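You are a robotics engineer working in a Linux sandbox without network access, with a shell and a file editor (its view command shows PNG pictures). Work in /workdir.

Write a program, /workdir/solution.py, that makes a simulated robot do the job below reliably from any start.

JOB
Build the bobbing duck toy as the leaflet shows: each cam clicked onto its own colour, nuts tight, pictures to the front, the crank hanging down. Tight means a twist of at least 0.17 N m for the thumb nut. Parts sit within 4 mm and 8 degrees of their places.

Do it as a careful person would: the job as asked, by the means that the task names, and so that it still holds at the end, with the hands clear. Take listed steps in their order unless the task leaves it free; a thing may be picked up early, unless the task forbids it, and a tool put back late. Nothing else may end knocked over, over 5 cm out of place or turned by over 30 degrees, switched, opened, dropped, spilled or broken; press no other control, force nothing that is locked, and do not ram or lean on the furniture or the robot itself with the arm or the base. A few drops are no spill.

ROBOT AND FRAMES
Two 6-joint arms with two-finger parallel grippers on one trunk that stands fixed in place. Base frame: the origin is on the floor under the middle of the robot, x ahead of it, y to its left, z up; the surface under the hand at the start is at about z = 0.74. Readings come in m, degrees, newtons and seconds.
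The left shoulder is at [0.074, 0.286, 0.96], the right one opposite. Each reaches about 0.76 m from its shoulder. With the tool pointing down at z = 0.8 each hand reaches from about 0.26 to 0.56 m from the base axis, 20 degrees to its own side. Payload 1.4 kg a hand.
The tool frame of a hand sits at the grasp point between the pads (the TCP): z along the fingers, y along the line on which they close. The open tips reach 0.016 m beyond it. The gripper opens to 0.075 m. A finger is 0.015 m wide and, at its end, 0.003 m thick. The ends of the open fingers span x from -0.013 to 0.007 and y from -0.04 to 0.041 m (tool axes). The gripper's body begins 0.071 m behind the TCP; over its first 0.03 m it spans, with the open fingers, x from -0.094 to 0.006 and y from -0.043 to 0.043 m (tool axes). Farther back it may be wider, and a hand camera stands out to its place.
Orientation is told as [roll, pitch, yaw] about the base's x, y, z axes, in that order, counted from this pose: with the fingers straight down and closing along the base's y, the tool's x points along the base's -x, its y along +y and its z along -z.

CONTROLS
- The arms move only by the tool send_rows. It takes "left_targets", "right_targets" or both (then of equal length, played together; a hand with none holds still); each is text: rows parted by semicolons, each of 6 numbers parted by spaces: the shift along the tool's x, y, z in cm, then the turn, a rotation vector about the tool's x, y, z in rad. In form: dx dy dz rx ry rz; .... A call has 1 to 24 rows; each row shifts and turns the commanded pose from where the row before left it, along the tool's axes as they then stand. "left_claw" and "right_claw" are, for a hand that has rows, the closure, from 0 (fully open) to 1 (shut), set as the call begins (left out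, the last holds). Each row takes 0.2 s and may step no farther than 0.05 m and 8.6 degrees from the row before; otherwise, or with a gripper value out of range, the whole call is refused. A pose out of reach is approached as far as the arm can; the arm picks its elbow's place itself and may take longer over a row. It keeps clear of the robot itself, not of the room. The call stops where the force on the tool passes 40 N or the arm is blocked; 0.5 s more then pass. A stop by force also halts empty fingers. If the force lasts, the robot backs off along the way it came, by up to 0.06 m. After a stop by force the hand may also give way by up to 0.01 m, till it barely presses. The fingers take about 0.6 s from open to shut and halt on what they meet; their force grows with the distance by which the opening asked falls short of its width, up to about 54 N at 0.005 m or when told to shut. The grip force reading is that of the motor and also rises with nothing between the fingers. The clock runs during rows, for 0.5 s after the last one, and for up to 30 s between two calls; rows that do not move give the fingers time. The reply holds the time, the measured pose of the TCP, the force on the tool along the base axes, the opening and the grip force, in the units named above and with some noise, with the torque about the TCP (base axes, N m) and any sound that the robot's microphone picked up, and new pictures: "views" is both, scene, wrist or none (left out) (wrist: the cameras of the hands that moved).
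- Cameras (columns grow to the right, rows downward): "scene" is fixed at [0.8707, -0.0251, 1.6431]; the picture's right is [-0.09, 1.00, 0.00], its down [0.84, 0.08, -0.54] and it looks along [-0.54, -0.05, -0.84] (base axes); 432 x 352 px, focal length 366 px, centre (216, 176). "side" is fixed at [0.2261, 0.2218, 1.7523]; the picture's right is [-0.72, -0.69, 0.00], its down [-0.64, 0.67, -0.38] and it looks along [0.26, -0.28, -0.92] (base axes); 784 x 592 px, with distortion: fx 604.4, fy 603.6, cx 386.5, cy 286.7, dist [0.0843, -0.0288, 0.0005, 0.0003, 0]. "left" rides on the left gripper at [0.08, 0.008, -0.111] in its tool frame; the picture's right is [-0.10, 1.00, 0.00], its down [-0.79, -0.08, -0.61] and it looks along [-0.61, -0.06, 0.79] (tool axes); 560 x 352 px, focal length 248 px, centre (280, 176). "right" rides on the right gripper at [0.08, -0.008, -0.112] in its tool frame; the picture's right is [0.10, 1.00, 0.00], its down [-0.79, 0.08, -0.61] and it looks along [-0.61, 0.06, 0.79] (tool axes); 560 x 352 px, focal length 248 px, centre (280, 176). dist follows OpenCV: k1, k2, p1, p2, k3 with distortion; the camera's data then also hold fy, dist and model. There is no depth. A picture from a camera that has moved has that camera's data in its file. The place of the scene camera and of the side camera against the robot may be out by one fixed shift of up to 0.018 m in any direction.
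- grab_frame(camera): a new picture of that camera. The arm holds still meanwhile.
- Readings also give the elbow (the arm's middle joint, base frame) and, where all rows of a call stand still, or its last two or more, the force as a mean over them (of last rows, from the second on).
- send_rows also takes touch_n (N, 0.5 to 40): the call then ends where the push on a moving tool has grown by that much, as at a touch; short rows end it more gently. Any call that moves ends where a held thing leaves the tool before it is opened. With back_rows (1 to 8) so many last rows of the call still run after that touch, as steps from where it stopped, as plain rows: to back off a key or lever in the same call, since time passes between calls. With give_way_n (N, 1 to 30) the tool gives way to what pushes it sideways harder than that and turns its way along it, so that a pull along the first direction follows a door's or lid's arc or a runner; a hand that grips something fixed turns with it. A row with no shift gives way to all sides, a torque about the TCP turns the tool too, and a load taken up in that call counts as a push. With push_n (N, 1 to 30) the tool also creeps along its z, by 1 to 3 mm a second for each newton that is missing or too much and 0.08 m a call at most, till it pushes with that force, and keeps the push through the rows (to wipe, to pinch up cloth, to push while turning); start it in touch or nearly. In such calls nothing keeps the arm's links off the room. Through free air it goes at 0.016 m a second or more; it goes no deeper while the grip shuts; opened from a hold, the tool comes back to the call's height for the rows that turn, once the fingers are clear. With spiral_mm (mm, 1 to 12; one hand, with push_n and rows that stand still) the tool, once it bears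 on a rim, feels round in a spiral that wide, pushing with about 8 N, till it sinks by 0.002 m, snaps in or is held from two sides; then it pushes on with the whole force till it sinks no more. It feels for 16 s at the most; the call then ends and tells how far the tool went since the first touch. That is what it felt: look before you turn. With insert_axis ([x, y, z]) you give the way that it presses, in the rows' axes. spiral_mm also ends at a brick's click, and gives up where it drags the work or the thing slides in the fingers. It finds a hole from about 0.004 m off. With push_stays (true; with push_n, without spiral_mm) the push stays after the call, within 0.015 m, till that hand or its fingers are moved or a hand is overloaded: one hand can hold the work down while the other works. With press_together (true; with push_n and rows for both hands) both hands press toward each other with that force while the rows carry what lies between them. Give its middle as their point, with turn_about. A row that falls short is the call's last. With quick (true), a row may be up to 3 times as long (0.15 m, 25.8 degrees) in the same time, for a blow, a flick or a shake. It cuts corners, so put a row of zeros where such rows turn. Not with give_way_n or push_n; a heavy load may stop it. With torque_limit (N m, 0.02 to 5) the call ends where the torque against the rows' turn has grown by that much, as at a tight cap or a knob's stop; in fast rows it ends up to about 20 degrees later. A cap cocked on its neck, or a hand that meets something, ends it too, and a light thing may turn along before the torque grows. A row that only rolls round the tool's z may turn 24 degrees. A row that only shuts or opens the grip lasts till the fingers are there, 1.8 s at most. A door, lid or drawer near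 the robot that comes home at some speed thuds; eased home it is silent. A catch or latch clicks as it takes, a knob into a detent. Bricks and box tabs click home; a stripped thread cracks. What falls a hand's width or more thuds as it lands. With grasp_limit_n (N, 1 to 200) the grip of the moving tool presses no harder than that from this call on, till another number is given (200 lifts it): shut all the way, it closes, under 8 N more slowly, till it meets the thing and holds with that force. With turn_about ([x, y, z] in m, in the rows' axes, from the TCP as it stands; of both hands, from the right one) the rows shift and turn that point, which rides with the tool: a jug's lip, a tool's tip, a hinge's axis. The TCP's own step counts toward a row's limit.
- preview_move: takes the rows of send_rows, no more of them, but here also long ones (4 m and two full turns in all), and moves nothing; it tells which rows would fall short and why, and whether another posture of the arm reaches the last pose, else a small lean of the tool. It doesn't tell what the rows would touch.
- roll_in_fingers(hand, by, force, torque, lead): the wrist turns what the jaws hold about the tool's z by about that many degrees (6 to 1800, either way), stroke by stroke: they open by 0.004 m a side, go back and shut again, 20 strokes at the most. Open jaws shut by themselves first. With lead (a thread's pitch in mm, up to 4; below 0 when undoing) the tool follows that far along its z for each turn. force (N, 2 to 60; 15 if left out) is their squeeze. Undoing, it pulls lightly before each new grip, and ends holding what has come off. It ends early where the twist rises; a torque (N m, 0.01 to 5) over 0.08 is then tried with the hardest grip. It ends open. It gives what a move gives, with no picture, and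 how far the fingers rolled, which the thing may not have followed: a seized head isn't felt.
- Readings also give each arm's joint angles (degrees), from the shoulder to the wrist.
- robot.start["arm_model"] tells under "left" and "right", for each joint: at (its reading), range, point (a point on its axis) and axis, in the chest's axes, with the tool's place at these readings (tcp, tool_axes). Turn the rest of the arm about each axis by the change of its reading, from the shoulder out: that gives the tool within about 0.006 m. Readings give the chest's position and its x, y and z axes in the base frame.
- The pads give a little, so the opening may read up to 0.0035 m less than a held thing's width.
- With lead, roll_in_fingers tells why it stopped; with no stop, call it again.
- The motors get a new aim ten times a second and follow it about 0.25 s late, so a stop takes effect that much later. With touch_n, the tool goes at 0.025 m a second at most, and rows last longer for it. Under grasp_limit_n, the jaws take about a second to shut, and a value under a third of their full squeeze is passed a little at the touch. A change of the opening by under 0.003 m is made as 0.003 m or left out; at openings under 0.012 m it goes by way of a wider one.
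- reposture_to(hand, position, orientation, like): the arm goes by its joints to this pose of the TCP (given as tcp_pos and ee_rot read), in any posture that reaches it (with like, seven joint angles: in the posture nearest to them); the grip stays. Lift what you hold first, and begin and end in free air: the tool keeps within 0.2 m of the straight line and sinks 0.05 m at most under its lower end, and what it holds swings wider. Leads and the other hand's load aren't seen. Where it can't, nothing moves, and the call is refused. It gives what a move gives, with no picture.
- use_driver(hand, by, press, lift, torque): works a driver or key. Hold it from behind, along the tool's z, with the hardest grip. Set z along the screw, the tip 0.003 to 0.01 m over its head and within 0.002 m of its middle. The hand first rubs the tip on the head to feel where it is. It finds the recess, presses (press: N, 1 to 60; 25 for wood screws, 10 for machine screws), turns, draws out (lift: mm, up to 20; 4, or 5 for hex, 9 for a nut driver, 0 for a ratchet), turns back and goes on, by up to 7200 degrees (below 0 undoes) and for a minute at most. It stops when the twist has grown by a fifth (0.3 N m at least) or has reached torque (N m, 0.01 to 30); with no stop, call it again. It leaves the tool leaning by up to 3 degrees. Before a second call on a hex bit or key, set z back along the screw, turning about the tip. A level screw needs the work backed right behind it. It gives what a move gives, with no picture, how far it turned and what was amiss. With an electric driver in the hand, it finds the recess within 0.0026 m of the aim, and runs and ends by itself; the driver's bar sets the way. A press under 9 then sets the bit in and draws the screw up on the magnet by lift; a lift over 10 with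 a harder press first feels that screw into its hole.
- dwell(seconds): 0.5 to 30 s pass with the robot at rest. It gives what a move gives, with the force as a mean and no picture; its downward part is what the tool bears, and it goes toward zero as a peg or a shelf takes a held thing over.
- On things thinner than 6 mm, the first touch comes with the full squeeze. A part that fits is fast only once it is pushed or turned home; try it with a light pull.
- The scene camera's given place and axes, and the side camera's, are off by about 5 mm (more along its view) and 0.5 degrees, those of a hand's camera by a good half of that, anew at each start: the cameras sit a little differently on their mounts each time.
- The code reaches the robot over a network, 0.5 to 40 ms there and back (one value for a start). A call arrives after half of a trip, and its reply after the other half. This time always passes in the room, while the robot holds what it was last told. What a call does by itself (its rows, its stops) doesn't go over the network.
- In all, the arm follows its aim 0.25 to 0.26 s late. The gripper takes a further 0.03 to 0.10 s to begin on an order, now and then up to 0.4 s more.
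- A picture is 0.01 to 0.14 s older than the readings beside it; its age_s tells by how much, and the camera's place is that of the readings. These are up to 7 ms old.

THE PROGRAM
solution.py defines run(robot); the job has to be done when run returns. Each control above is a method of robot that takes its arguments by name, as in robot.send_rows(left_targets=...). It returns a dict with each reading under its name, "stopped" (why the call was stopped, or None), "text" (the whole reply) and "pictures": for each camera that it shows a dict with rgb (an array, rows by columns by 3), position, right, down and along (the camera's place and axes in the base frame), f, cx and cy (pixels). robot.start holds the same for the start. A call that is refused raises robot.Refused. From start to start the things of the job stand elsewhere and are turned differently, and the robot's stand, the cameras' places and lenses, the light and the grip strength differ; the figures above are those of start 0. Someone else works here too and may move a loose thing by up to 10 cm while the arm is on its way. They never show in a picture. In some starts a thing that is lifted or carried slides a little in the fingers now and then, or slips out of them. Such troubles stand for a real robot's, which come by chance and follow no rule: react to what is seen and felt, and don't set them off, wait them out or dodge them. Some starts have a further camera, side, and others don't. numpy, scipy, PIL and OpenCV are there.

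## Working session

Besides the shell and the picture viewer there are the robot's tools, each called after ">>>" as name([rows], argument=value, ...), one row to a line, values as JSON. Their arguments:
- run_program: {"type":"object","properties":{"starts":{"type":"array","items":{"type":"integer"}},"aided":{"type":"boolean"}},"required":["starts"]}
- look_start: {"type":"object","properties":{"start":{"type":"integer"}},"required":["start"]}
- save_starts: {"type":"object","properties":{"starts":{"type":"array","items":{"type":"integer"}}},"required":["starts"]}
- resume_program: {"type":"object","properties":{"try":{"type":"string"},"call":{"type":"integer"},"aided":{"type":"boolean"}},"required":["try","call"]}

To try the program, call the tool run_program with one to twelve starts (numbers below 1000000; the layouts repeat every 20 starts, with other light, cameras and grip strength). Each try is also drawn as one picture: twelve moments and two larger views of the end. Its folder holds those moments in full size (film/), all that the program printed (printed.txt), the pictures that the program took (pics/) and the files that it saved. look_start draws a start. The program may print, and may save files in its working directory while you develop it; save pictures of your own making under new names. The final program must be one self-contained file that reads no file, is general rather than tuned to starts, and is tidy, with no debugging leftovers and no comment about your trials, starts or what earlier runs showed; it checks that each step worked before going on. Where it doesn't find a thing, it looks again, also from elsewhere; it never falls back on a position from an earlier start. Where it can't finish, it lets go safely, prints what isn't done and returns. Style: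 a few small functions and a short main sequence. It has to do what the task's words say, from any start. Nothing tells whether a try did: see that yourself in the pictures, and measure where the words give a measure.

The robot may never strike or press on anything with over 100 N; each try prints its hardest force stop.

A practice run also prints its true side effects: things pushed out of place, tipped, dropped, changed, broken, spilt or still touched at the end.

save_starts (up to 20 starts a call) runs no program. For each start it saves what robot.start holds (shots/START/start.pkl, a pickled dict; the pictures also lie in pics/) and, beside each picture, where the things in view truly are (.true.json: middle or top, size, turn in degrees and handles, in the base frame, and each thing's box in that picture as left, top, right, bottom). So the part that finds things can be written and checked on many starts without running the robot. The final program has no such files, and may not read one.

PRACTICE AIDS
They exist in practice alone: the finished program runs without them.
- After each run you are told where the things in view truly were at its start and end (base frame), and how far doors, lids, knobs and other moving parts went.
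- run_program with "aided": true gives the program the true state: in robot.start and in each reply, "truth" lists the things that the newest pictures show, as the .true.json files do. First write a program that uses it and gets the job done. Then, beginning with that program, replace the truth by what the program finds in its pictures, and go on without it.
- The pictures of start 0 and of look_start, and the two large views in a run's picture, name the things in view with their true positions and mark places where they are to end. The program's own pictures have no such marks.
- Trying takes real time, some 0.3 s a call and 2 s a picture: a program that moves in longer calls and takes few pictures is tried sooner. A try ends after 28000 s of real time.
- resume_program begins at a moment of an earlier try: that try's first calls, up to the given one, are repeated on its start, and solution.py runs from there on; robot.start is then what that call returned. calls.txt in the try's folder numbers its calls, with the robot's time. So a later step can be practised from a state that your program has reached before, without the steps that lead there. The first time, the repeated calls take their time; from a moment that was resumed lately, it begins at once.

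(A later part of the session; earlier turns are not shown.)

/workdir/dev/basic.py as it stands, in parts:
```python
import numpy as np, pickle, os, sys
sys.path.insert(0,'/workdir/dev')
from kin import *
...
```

View /workdir/tmp/m.png

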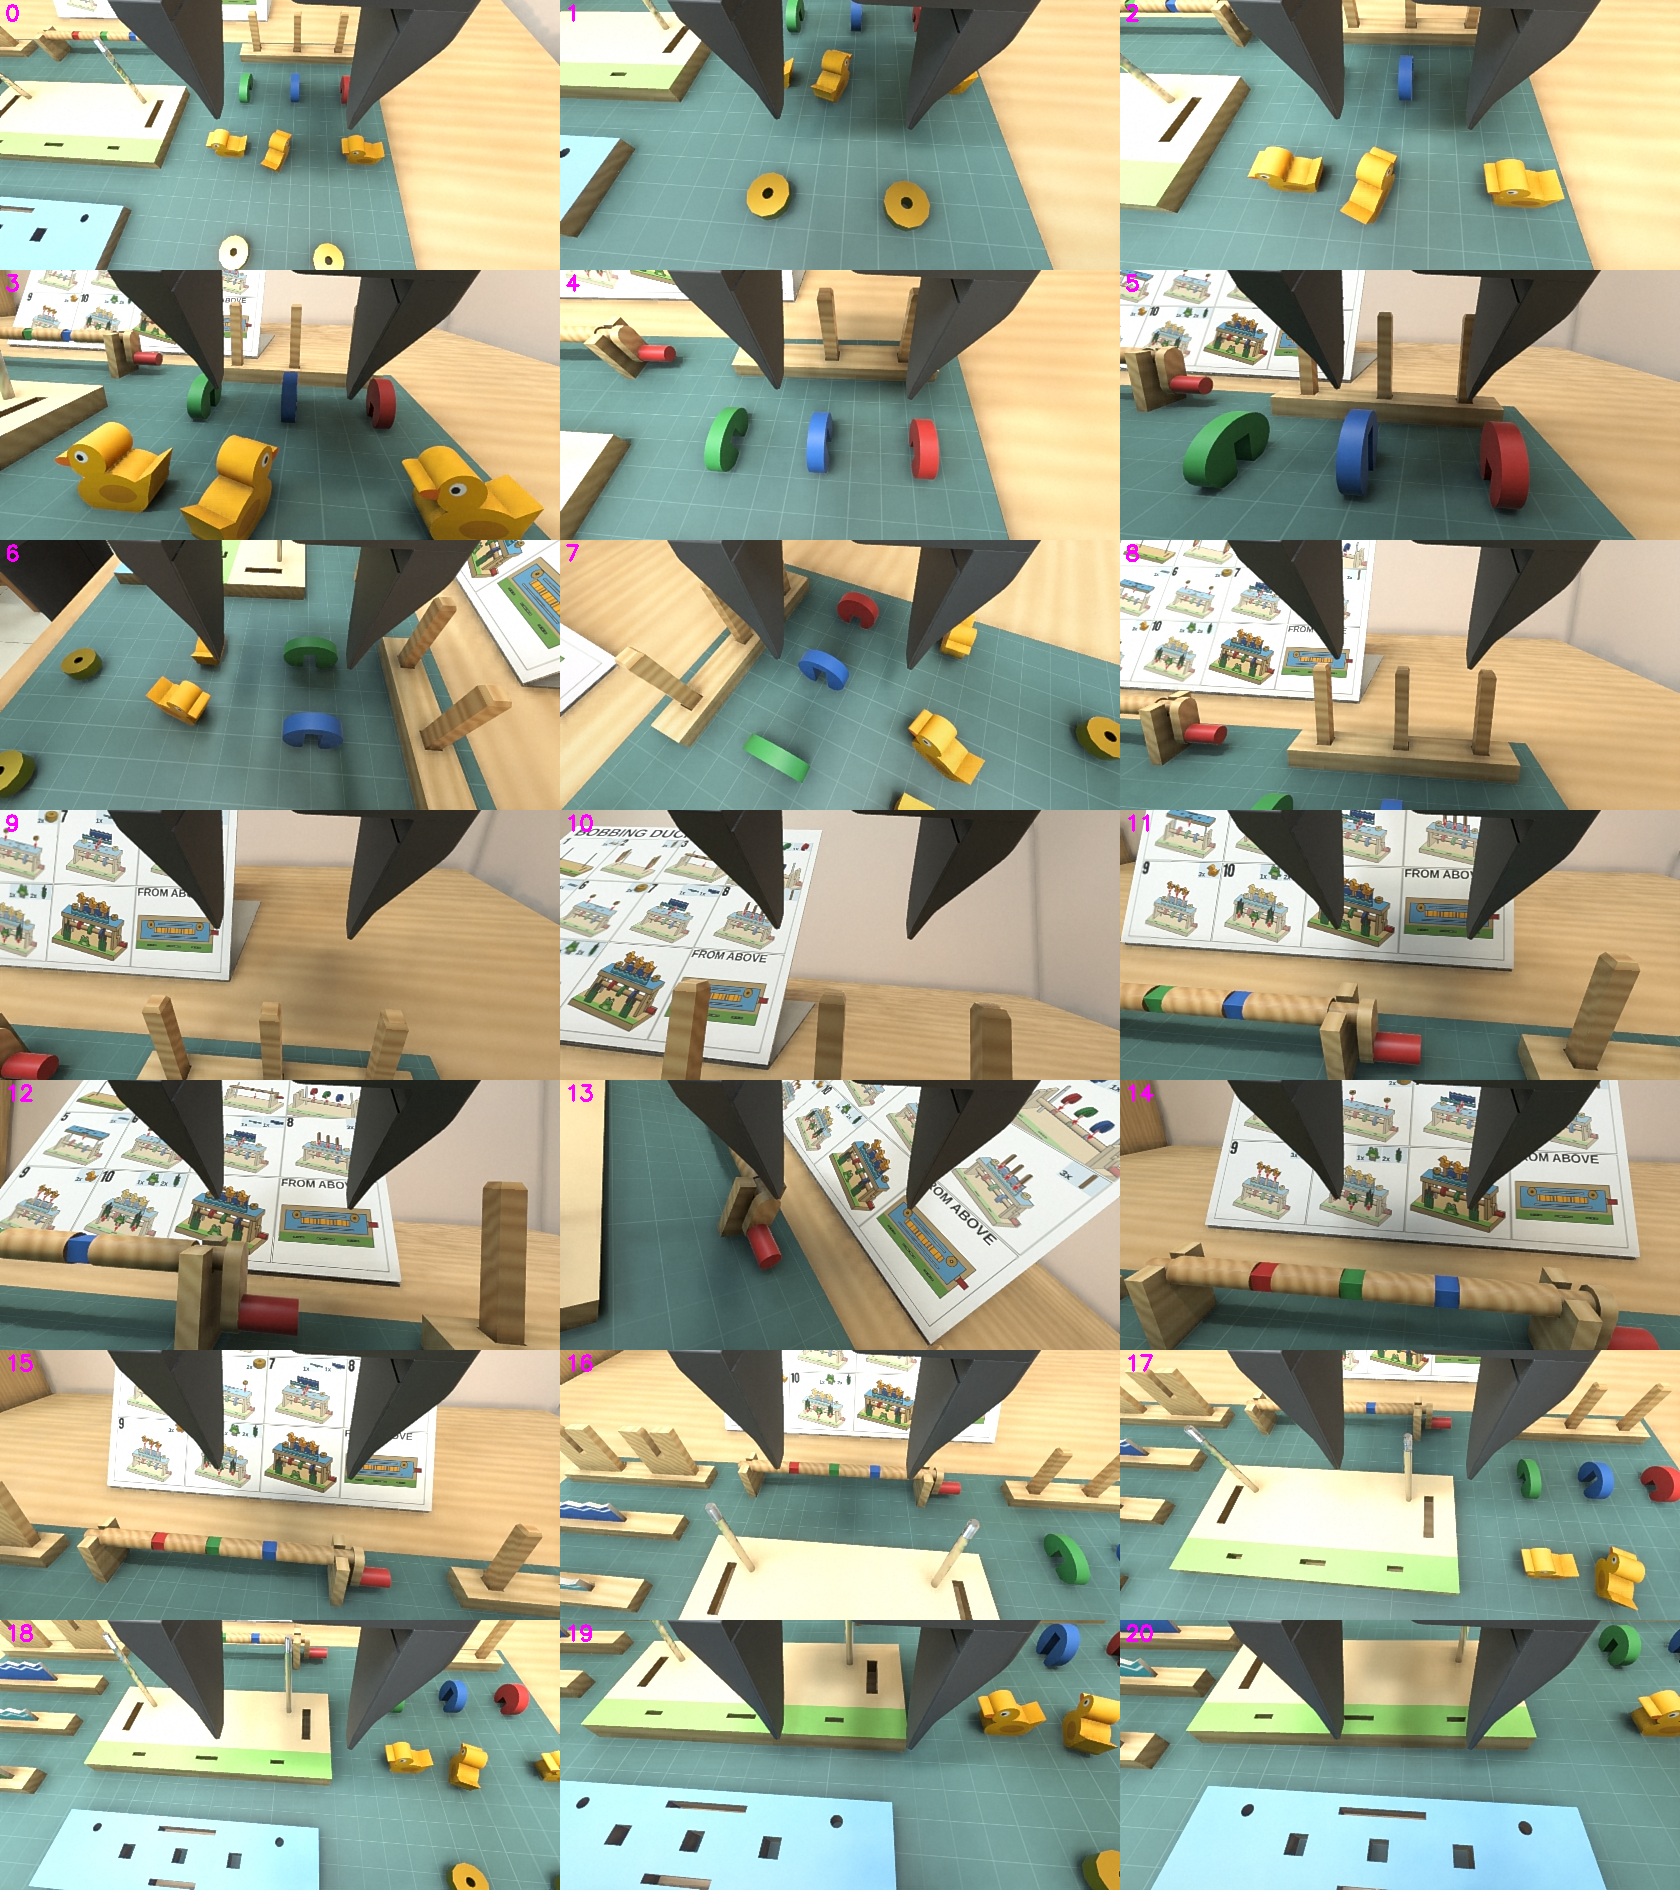

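View /workdir/tmp/m2.png

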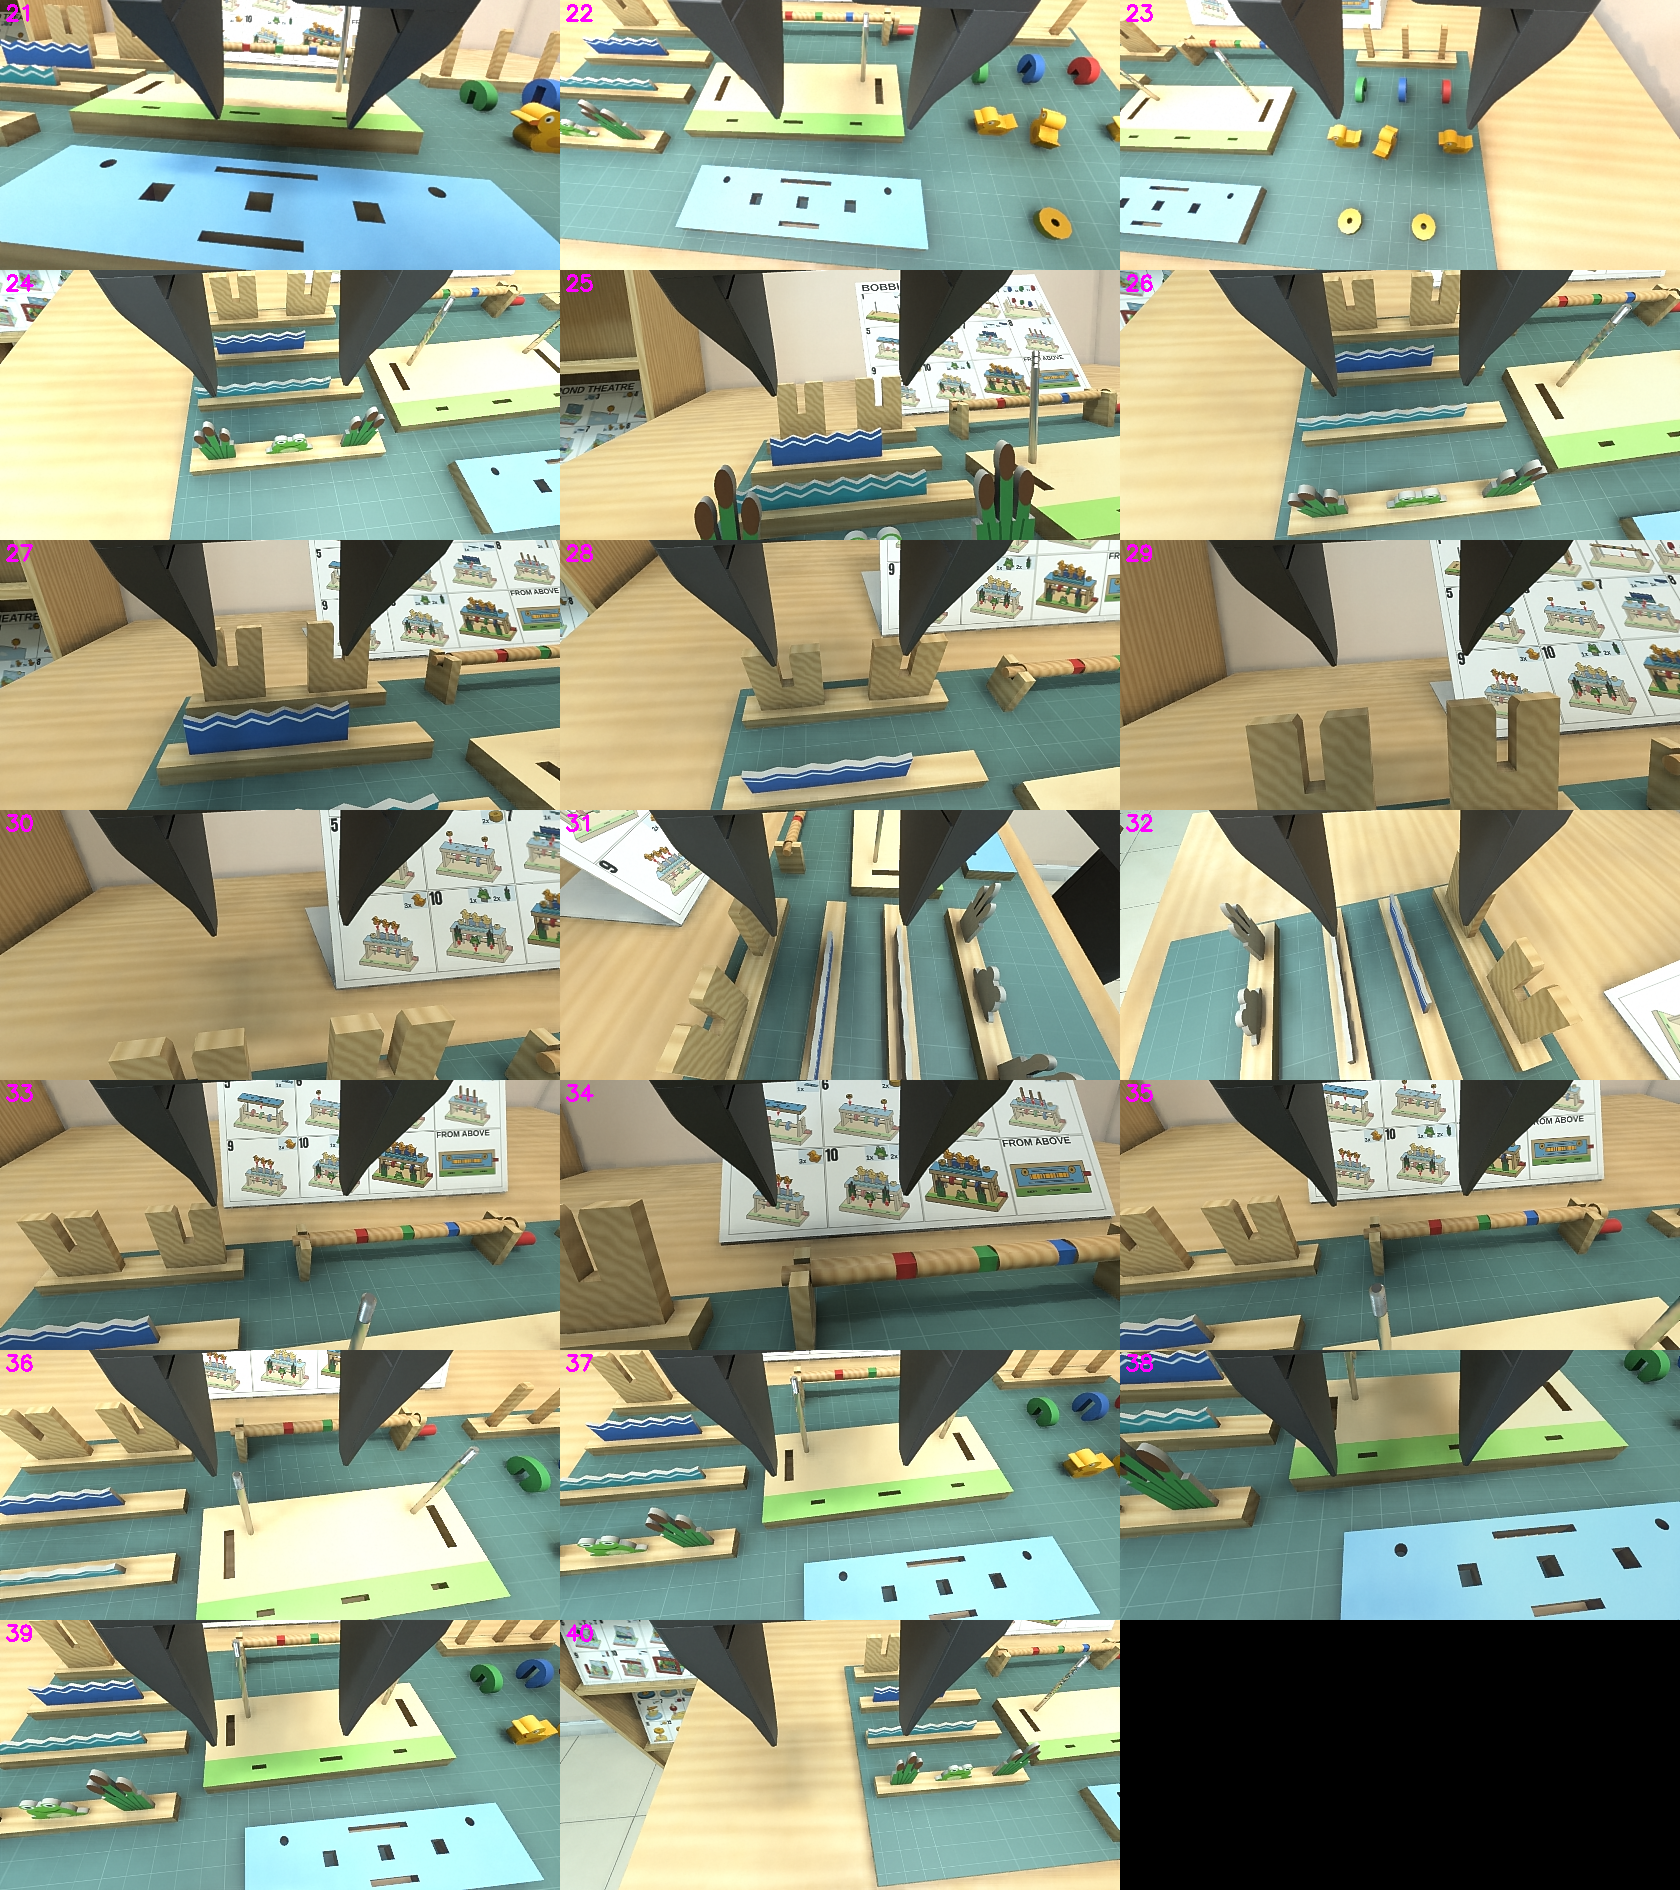

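```bash
cd /workdir
cat > dev/u.py <<'E'
import pickle,cv2,numpy as np
np.set_printoptions(precision=4,suppress=True,linewidth=170)
def camR(c): 
    R=np.c_[c['right'],c['down'],c['along']]; u,_,v=np.linalg.svd(R); return u@v
def rect(c,z,x0,x1,y0,y1,res,R=None,p=None):
    R=camR(c) if R is None else R; p=c['position'] if p is None else p
    xs=np.arange(x1,x0,-res); ys=np.arange(y1,y0,-res)
    X,Y=np.meshgrid(xs,ys,indexing='ij'); P=(np.stack([X,Y,X*0+z],-1)-p)@R
    a,b=P[...,0]/P[...,2],P[...,1]/P[...,2]
    if 'dist' in c:
        r2=a*a+b*b; k=1+c['dist'][0]*r2+c['dist'][1]*r2*r2; a=a*k;b=b*k
    return cv2.remap(c['rgb'][...,::-1],(a*c['f']+c['cx']-.5).astype('f4'),(b*c['f']+c['cy']-.5).astype('f4'),cv2.INTER_CUBIC)
def grid(ims,c=3):
    ims=list(ims); h=max(i.shape[0] for i in ims); w=max(i.shape[1] for i in ims)
    ims=[cv2.copyMakeBorder(i,0,h-i.shape[0],0,w-i.shape[1],0) for i in ims]
    while len(ims)%c: ims.append(ims[0]*0)
    return np.vstack([np.hstack(ims[i:i+c]) for i in range(0,len(ims),c)])
E
python3 - <<'E'
import sys; sys.path.insert(0,'dev')
from u import *
import json
c=json.load(open('runs/004_start0/pics/'+sorted(f for f in __import__('os').listdir('runs/004_start0/pics') if f.endswith('side.json'))[-1]))
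import glob
c['rgb']=cv2.imread(sorted(glob.glob('runs/004_start0/pics/*side.png'))[-1])[...,::-1]
c={k:np.array(v) if isinstance(v,list) else v for k,v in c.items()}
rec=pickle.load(open('runs/004_start0/rec.pkl','rb'))
ims=[]
for c in (rec[22][2],rec[40][2]):
    im=rect(c,0.749,0.2,0.6,-0.48,0.36,0.0005)
    for x in np.arange(0.2,0.61,0.05):
        v=int((0.6-x)/0.0005); cv2.line(im,(0,v),(12,v),(255,0,255)); cv2.putText(im,'%.2f'%x,(12,v),0,0.4,(255,0,255))
    for y in np.arange(-0.45,0.36,0.05):
        u=int((0.36-y)/0.0005); cv2.line(im,(u,0),(u,12),(255,0,255)); cv2.putText(im,'%.2f'%y,(u,22),0,0.4,(255,0,255))
    ims.append(im)
cv2.imwrite('tmp/m.png',grid(ims,1))
E
```

```text
(no output)
```

View /workdir/tmp/m.png

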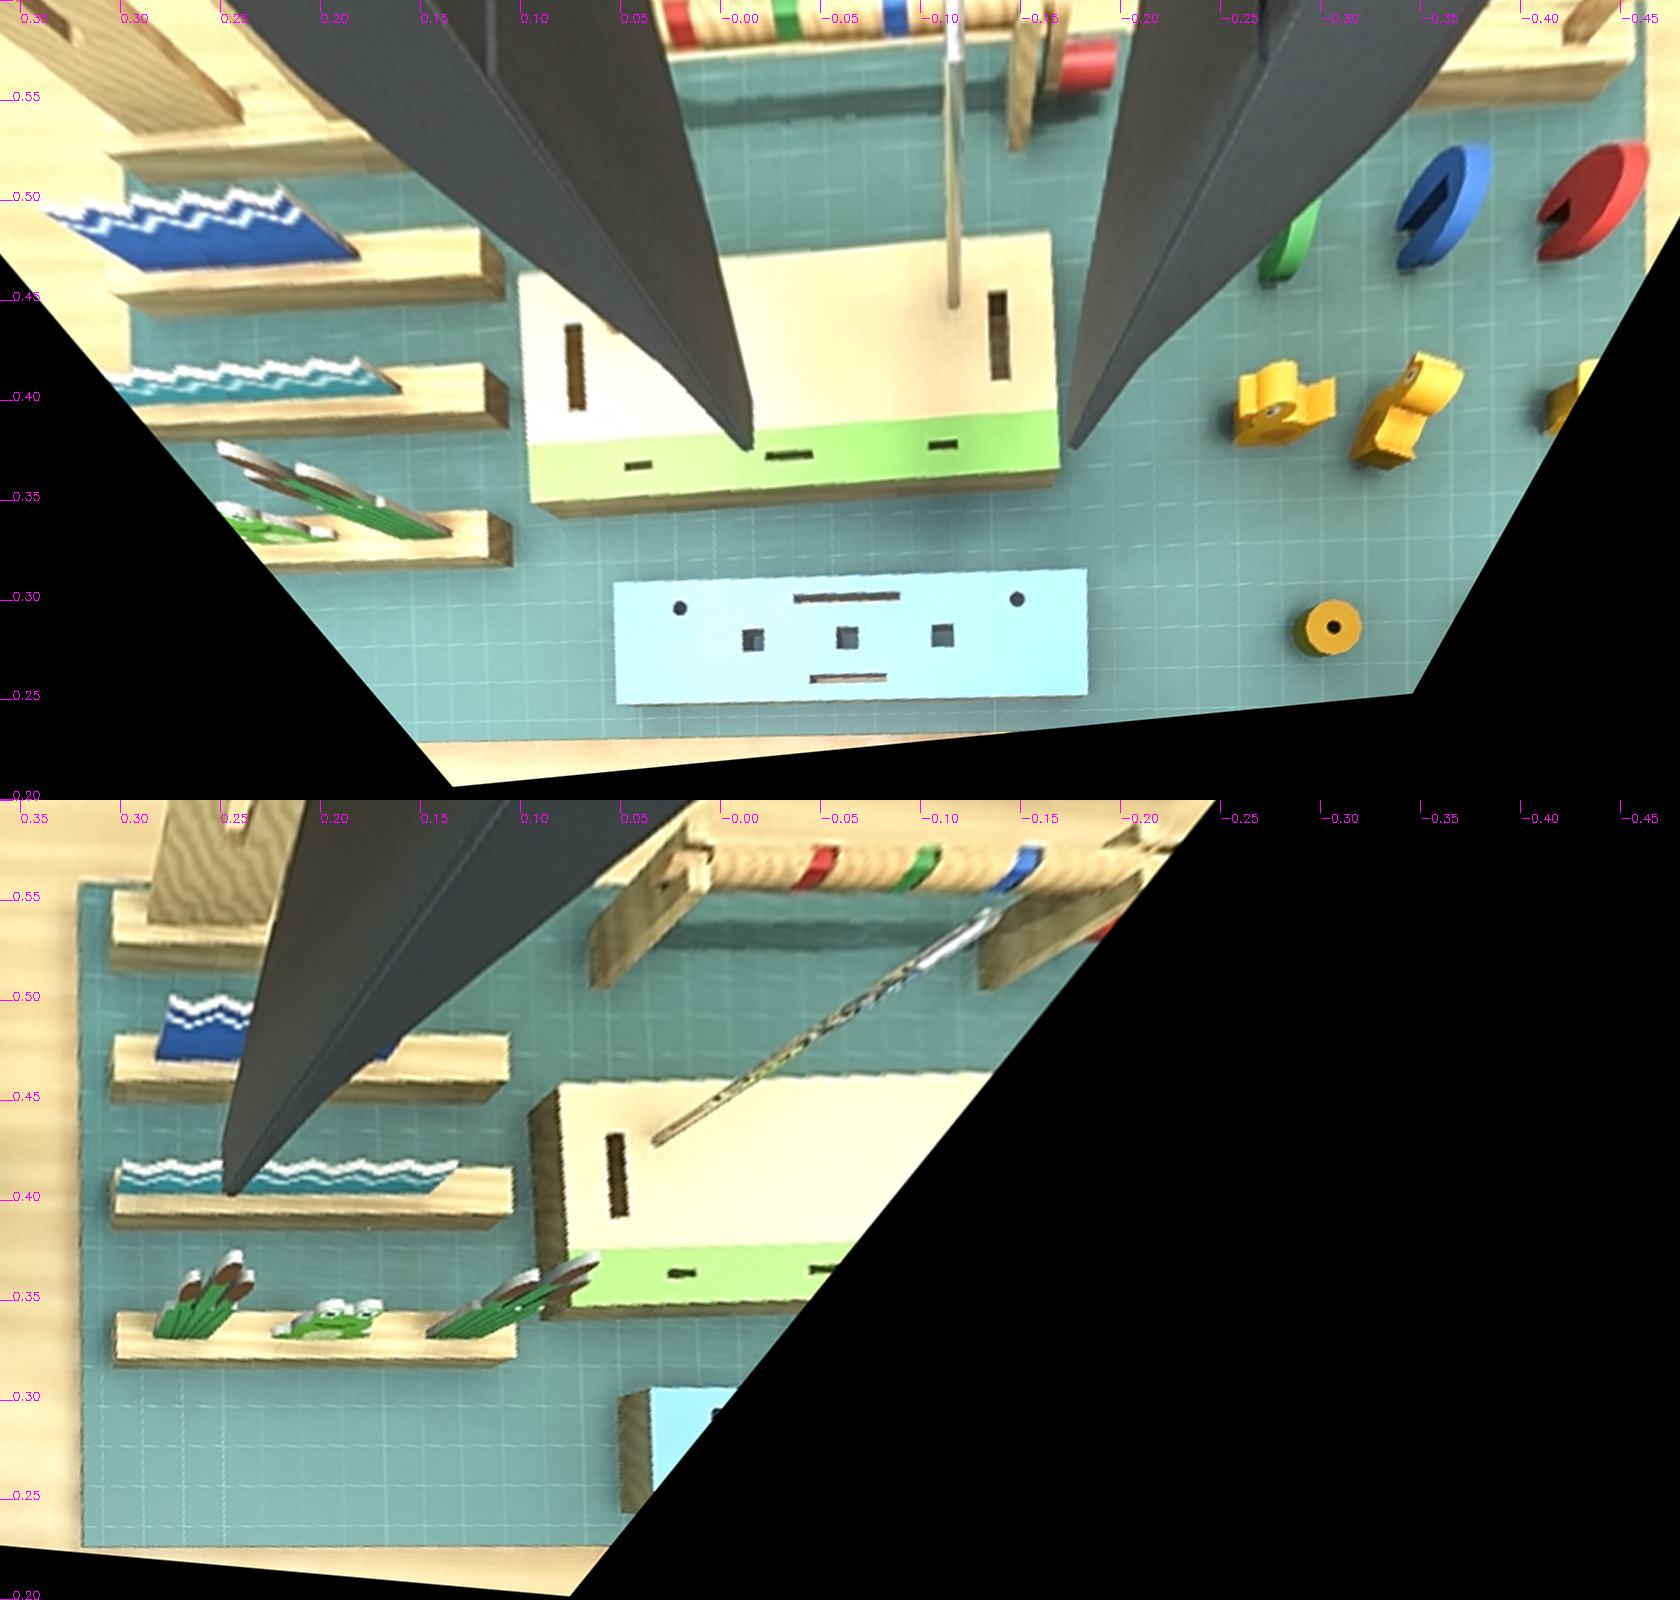

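```bash
cd /workdir; mkdir -p src; cat > src/00_head.py <<'E'
"""Builds the bobbing duck toy.

Lengths are in millimetres and poses are 4 x 4 matrices. The kit frame has its
origin on the mat under the middle of the toy, x away from the robot, y to the
left and z up.
"""
import itertools

import cv2
import numpy as np
from scipy.spatial.transform import Rotation
E
cat > src/10_geometry.py <<'E'
# ------------------------------------------------------------------ geometry

X, Y, Z = np.eye(3)


def pose(position=(0, 0, 0), rotation=np.eye(3)):
    matrix = np.eye(4)
    matrix[:3, :3], matrix[:3, 3] = rotation, position
    return matrix


def turn(axis, degrees):
    return Rotation.from_rotvec(np.multiply(axis, np.radians(degrees))).as_matrix()


def rotvec(rotation):
    return Rotation.from_matrix(rotation[:3, :3]).as_rotvec()


def inverse(matrix):
    return pose(-matrix[:3, :3].T @ matrix[:3, 3], matrix[:3, :3].T)


def apply(matrix, points):
    return np.asarray(points, float) @ matrix[:3, :3].T + matrix[:3, 3]


def nudged(matrix, step):
    """The pose after a shift and a turn (six numbers) along its own axes."""
    return matrix @ pose(step[:3], Rotation.from_rotvec(step[3:]).as_matrix())


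def difference(start, end):
    """The six numbers that nudge one pose into another."""
    relative = inverse(start) @ end
    return np.r_[relative[:3, 3], rotvec(relative)]


def shifted(matrix, shift):
    return pose(shift) @ matrix


def rectangle(u, v, width, height):
    return [(u + a * width / 2, v + b * height / 2) for a, b in ((-1, -1), (1, -1), (1, 1), (-1, 1))]


def circle(u, v, radius, sides=20):
    angles = np.arange(sides) * 2 * np.pi / sides
    return np.c_[u + radius * np.cos(angles), v + radius * np.sin(angles)]


def mirrored(half):
    """An outline from its half with positive first coordinates."""
    return list(half) + [(-u, v) for u, v in half[::-1] if u != 0]


def wound(outline, sense):
    outline = np.array(outline, float)
    u, v = outline.T
    return outline if sense * (u @ np.roll(v, -1) - v @ np.roll(u, -1)) > 0 else outline[::-1]


class Shape:
    """A body made of prisms: corners, flat faces and the edges between them."""

    def __init__(self):
        self.corners = np.zeros((0, 3))
        self.edges = np.zeros((0, 4), int)
        self.normals = np.zeros((0, 3))
        self.loops, self.paints = [], []

    def add_face(self, loops, normal, paint):
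        self.loops.append(loops)
        self.normals = np.vstack([self.normals, normal])
        self.paints.append(paint)
        return len(self.loops) - 1

    def prism(self, axes, outline, low, high, paint, holes=(), ends=None):
        """Adds an outline drawn in two axes and drawn out along the third."""
        frame = np.eye(3)[["xyz".index(name) for name in axes]]
        ends = ends or (paint, paint)
        caps = [self.add_face([], sign * frame[2], end) for sign, end in zip((-1, 1), ends)]
        for ring in [wound(outline, 1)] + [wound(hole, -1) for hole in holes]:
            wall_paint = "hole" if self.loops[caps[0]] else paint
            count = len(ring)
            lower = len(self.corners) + np.arange(count)
            upper = lower + count
            layers = [np.c_[ring, np.full(count, level)] @ frame for level in (low, high)]
            self.corners = np.vstack([self.corners] + layers)
            self.loops[caps[0]].append(lower)
            self.loops[caps[1]].append(upper)
            first = len(self.loops)
            for i in range(count):
                j = (i + 1) % count
                du, dv = (ring[j] - ring[i]) / np.linalg.norm(ring[j] - ring[i])
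                loop = np.array([lower[i], lower[j], upper[j], upper[i]])
                wall = self.add_face([loop], np.array([dv, -du, 0]) @ frame, wall_paint)
                self.edges = np.vstack([self.edges, (lower[i], lower[j], wall, caps[0]),
                                        (upper[i], upper[j], wall, caps[1]),
                                        (lower[j], upper[j], wall, first + j)])
        return self

    def box(self, x, y, length_x, length_y, low, high, paint, holes=(), ends=None):
        return self.prism("xyz", rectangle(x, y, length_x, length_y), low, high, paint, holes, ends)
E
cat > src/30_vision.py <<'E'
# -------------------------------------------------------------------- vision

WIDTH, HEIGHT = 560, 352
NEAR = 12.0
PAINTS = {"mat": (95, 140, 135), "wood": (235, 205, 155), "table": (230, 190, 130),
          "grass": (160, 215, 105), "pond": (150, 205, 240), "hole": (80, 60, 40),
          "steel": (170, 165, 150), "red": (215, 60, 55), "green": (60, 165, 80),
          "blue": (60, 110, 205), "yellow": (245, 185, 45), "brass": (205, 160, 50),
          "teal": (55, 160, 175), "navy": (45, 90, 190), "leaf": (50, 130, 60),
          "card": (200, 200, 190), "finger": (55, 55, 58)}


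class Photo:
    """A picture of a hand camera, with the camera's pose in the kit frame."""

    def __init__(self, picture, camera):
        self.rgb = picture["rgb"].astype(np.float32)
        self.focal = picture["f"]
        self.centre = np.array([picture["cx"], picture["cy"]]) - 0.5
        self.camera = camera

    def pixels(self, local):
        return local[..., :2] / local[..., 2:] * self.focal + self.centre

    def project(self, points):
        return self.pixels(apply(inverse(self.camera), points))

    def rays(self, pixels):
        flat = (np.asarray(pixels, float) - self.centre) / self.focal
        return np.concatenate([flat, np.ones_like(flat[..., :1])], axis=-1)

    def on_level(self, pixels, height):
        """Where the rays through the pixels meet a level plane."""
        rays = self.rays(pixels) @ self.camera[:3, :3].T
        return self.camera[:3, 3] + rays * (height - self.camera[2, 3]) / rays[..., 2:]

    def colours(self, pixels):
        return cv2.remap(self.rgb, pixels.astype(np.float32), None, cv2.INTER_LINEAR,
                         borderMode=cv2.BORDER_REPLICATE)


def clipped(loop):
    """The part of a loop that lies in front of the camera."""
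    if loop[:, 2].min() >= NEAR:
        return loop
    kept = []
    for a, b in zip(loop, np.roll(loop, -1, axis=0)):
        if a[2] >= NEAR:
            kept.append(a)
        if (a[2] >= NEAR) != (b[2] >= NEAR):
            kept.append(a + (b - a) * (NEAR - a[2]) / (b[2] - a[2]))
    return np.array(kept).reshape(-1, 3)


class Drawing:
    """What a photo should show: the face and the body at every pixel."""

    def __init__(self, photo, bodies):
        self.photo, self.bodies = photo, bodies
        self.nearness = np.zeros((HEIGHT, WIDTH), np.float32)
        self.face = np.zeros((HEIGHT, WIDTH), np.int32)
        planes, colours, names, paints = [np.zeros(3)], [PAINTS["table"]], [""], ["table"]
        for name, (shape, place) in bodies.items():
            local = inverse(photo.camera) @ place
            corners, normals = apply(local, shape.corners), shape.normals @ local[:3, :3].T
            offsets = (normals * corners[[loops[0][0] for loops in shape.loops]]).sum(1)
            light = 0.68 + 0.32 * shape.normals @ place[2, :3]
            for i in np.flatnonzero(offsets < -1e-3):
                plane = normals[i] / offsets[i]
                if self.fill([clipped(corners[loop]) for loop in shape.loops[i]], plane, len(planes)):
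                    planes.append(plane)
                    colours.append(np.multiply(PAINTS[shape.paints[i]], light[i]))
                    names.append(name)
                    paints.append(shape.paints[i])
        self.planes, self.colours = np.array(planes), np.array(colours, float)
        self.names, self.paints = np.array(names), np.array(paints)

    def fill(self, loops, plane, number):
        loops = [self.photo.pixels(loop) for loop in loops if len(loop) > 2]
        if not loops:
            return False
        left, top = np.maximum(np.floor(loops[0].min(0)), 0).astype(int)
        right, bottom = np.minimum(np.ceil(loops[0].max(0)) + 1, (WIDTH, HEIGHT)).astype(int)
        if right <= left or bottom <= top:
            return False
        inside = np.zeros((bottom - top, right - left), np.uint8)
        cv2.fillPoly(inside, [np.round((loop - (left, top)) * 16).astype(np.int32) for loop in loops], 1, shift=4)
        u = (np.arange(left, right) - self.photo.centre[0]) / self.photo.focal
        v = (np.arange(top, bottom) - self.photo.centre[1]) / self.photo.focal
        nearness = np.minimum(plane[0] * u + (plane[1] * v + plane[2])[:, None], 1 / NEAR)
        window = np.s_[top:bottom, left:right]
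        nearer = (inside > 0) & (nearness > self.nearness[window])
        self.nearness[window][nearer] = nearness[nearer]
        self.face[window][nearer] = number
        return True

    def face_at(self, pixels):
        u, v = np.moveaxis(np.round(pixels).astype(int), -1, 0)
        return self.face[v.clip(0, HEIGHT - 1), u.clip(0, WIDTH - 1)]

    def mask(self, *names):
        return np.isin(self.names, names)[self.face]
E
cat > dev/view.py <<'E'
import sys; sys.path.insert(0,'/workdir/dev')
from u import *
def zoom(rgb,x0,y0,x1,y1,s,ticks=10,gamma=1.0):
    im=np.ascontiguousarray(rgb[y0:y1,x0:x1,::-1]).astype(np.uint8)
    if gamma!=1: im=(255*(im/255.)**gamma).astype(np.uint8)
    im=cv2.resize(im,None,fx=s,fy=s,interpolation=cv2.INTER_CUBIC)
    if ticks:
        for x in range(-(-x0//ticks)*ticks,x1,ticks):
            u=int((x-x0+.5)*s); cv2.line(im,(u,0),(u,6),(255,0,255))
            if x%(2*ticks)==0: cv2.putText(im,str(x),(u-10,16),0,0.35,(255,0,255))
        for y in range(-(-y0//ticks)*ticks,y1,ticks):
            v=int((y-y0+.5)*s); cv2.line(im,(0,v),(6,v),(255,0,255))
            if y%(2*ticks)==0: cv2.putText(im,str(y),(8,v+4),0,0.35,(255,0,255))
    return im
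E
python3 - <<'E'
import sys; sys.path.insert(0,'dev')
from view import *
ims=[]
for s in range(20):
    d=pickle.load(open(f'shots/{s}/start.pkl','rb'))
    ims.append(zoom(d['pictures']['right']['rgb'],190,125,240,175,4))
ims+= []
rec=pickle.load(open('runs/004_start0/rec.pkl','rb'))
A=grid(ims,8)
B=grid([zoom(rec[2][2]['rgb'],60,120,480,352,2,gamma=0.55),zoom(rec[30][2]['rgb'],100,120,500,352,2,gamma=0.55)],2)
cv2.imwrite('tmp/m.png',grid([A,B],1))
E
```

```text
(no output)
```

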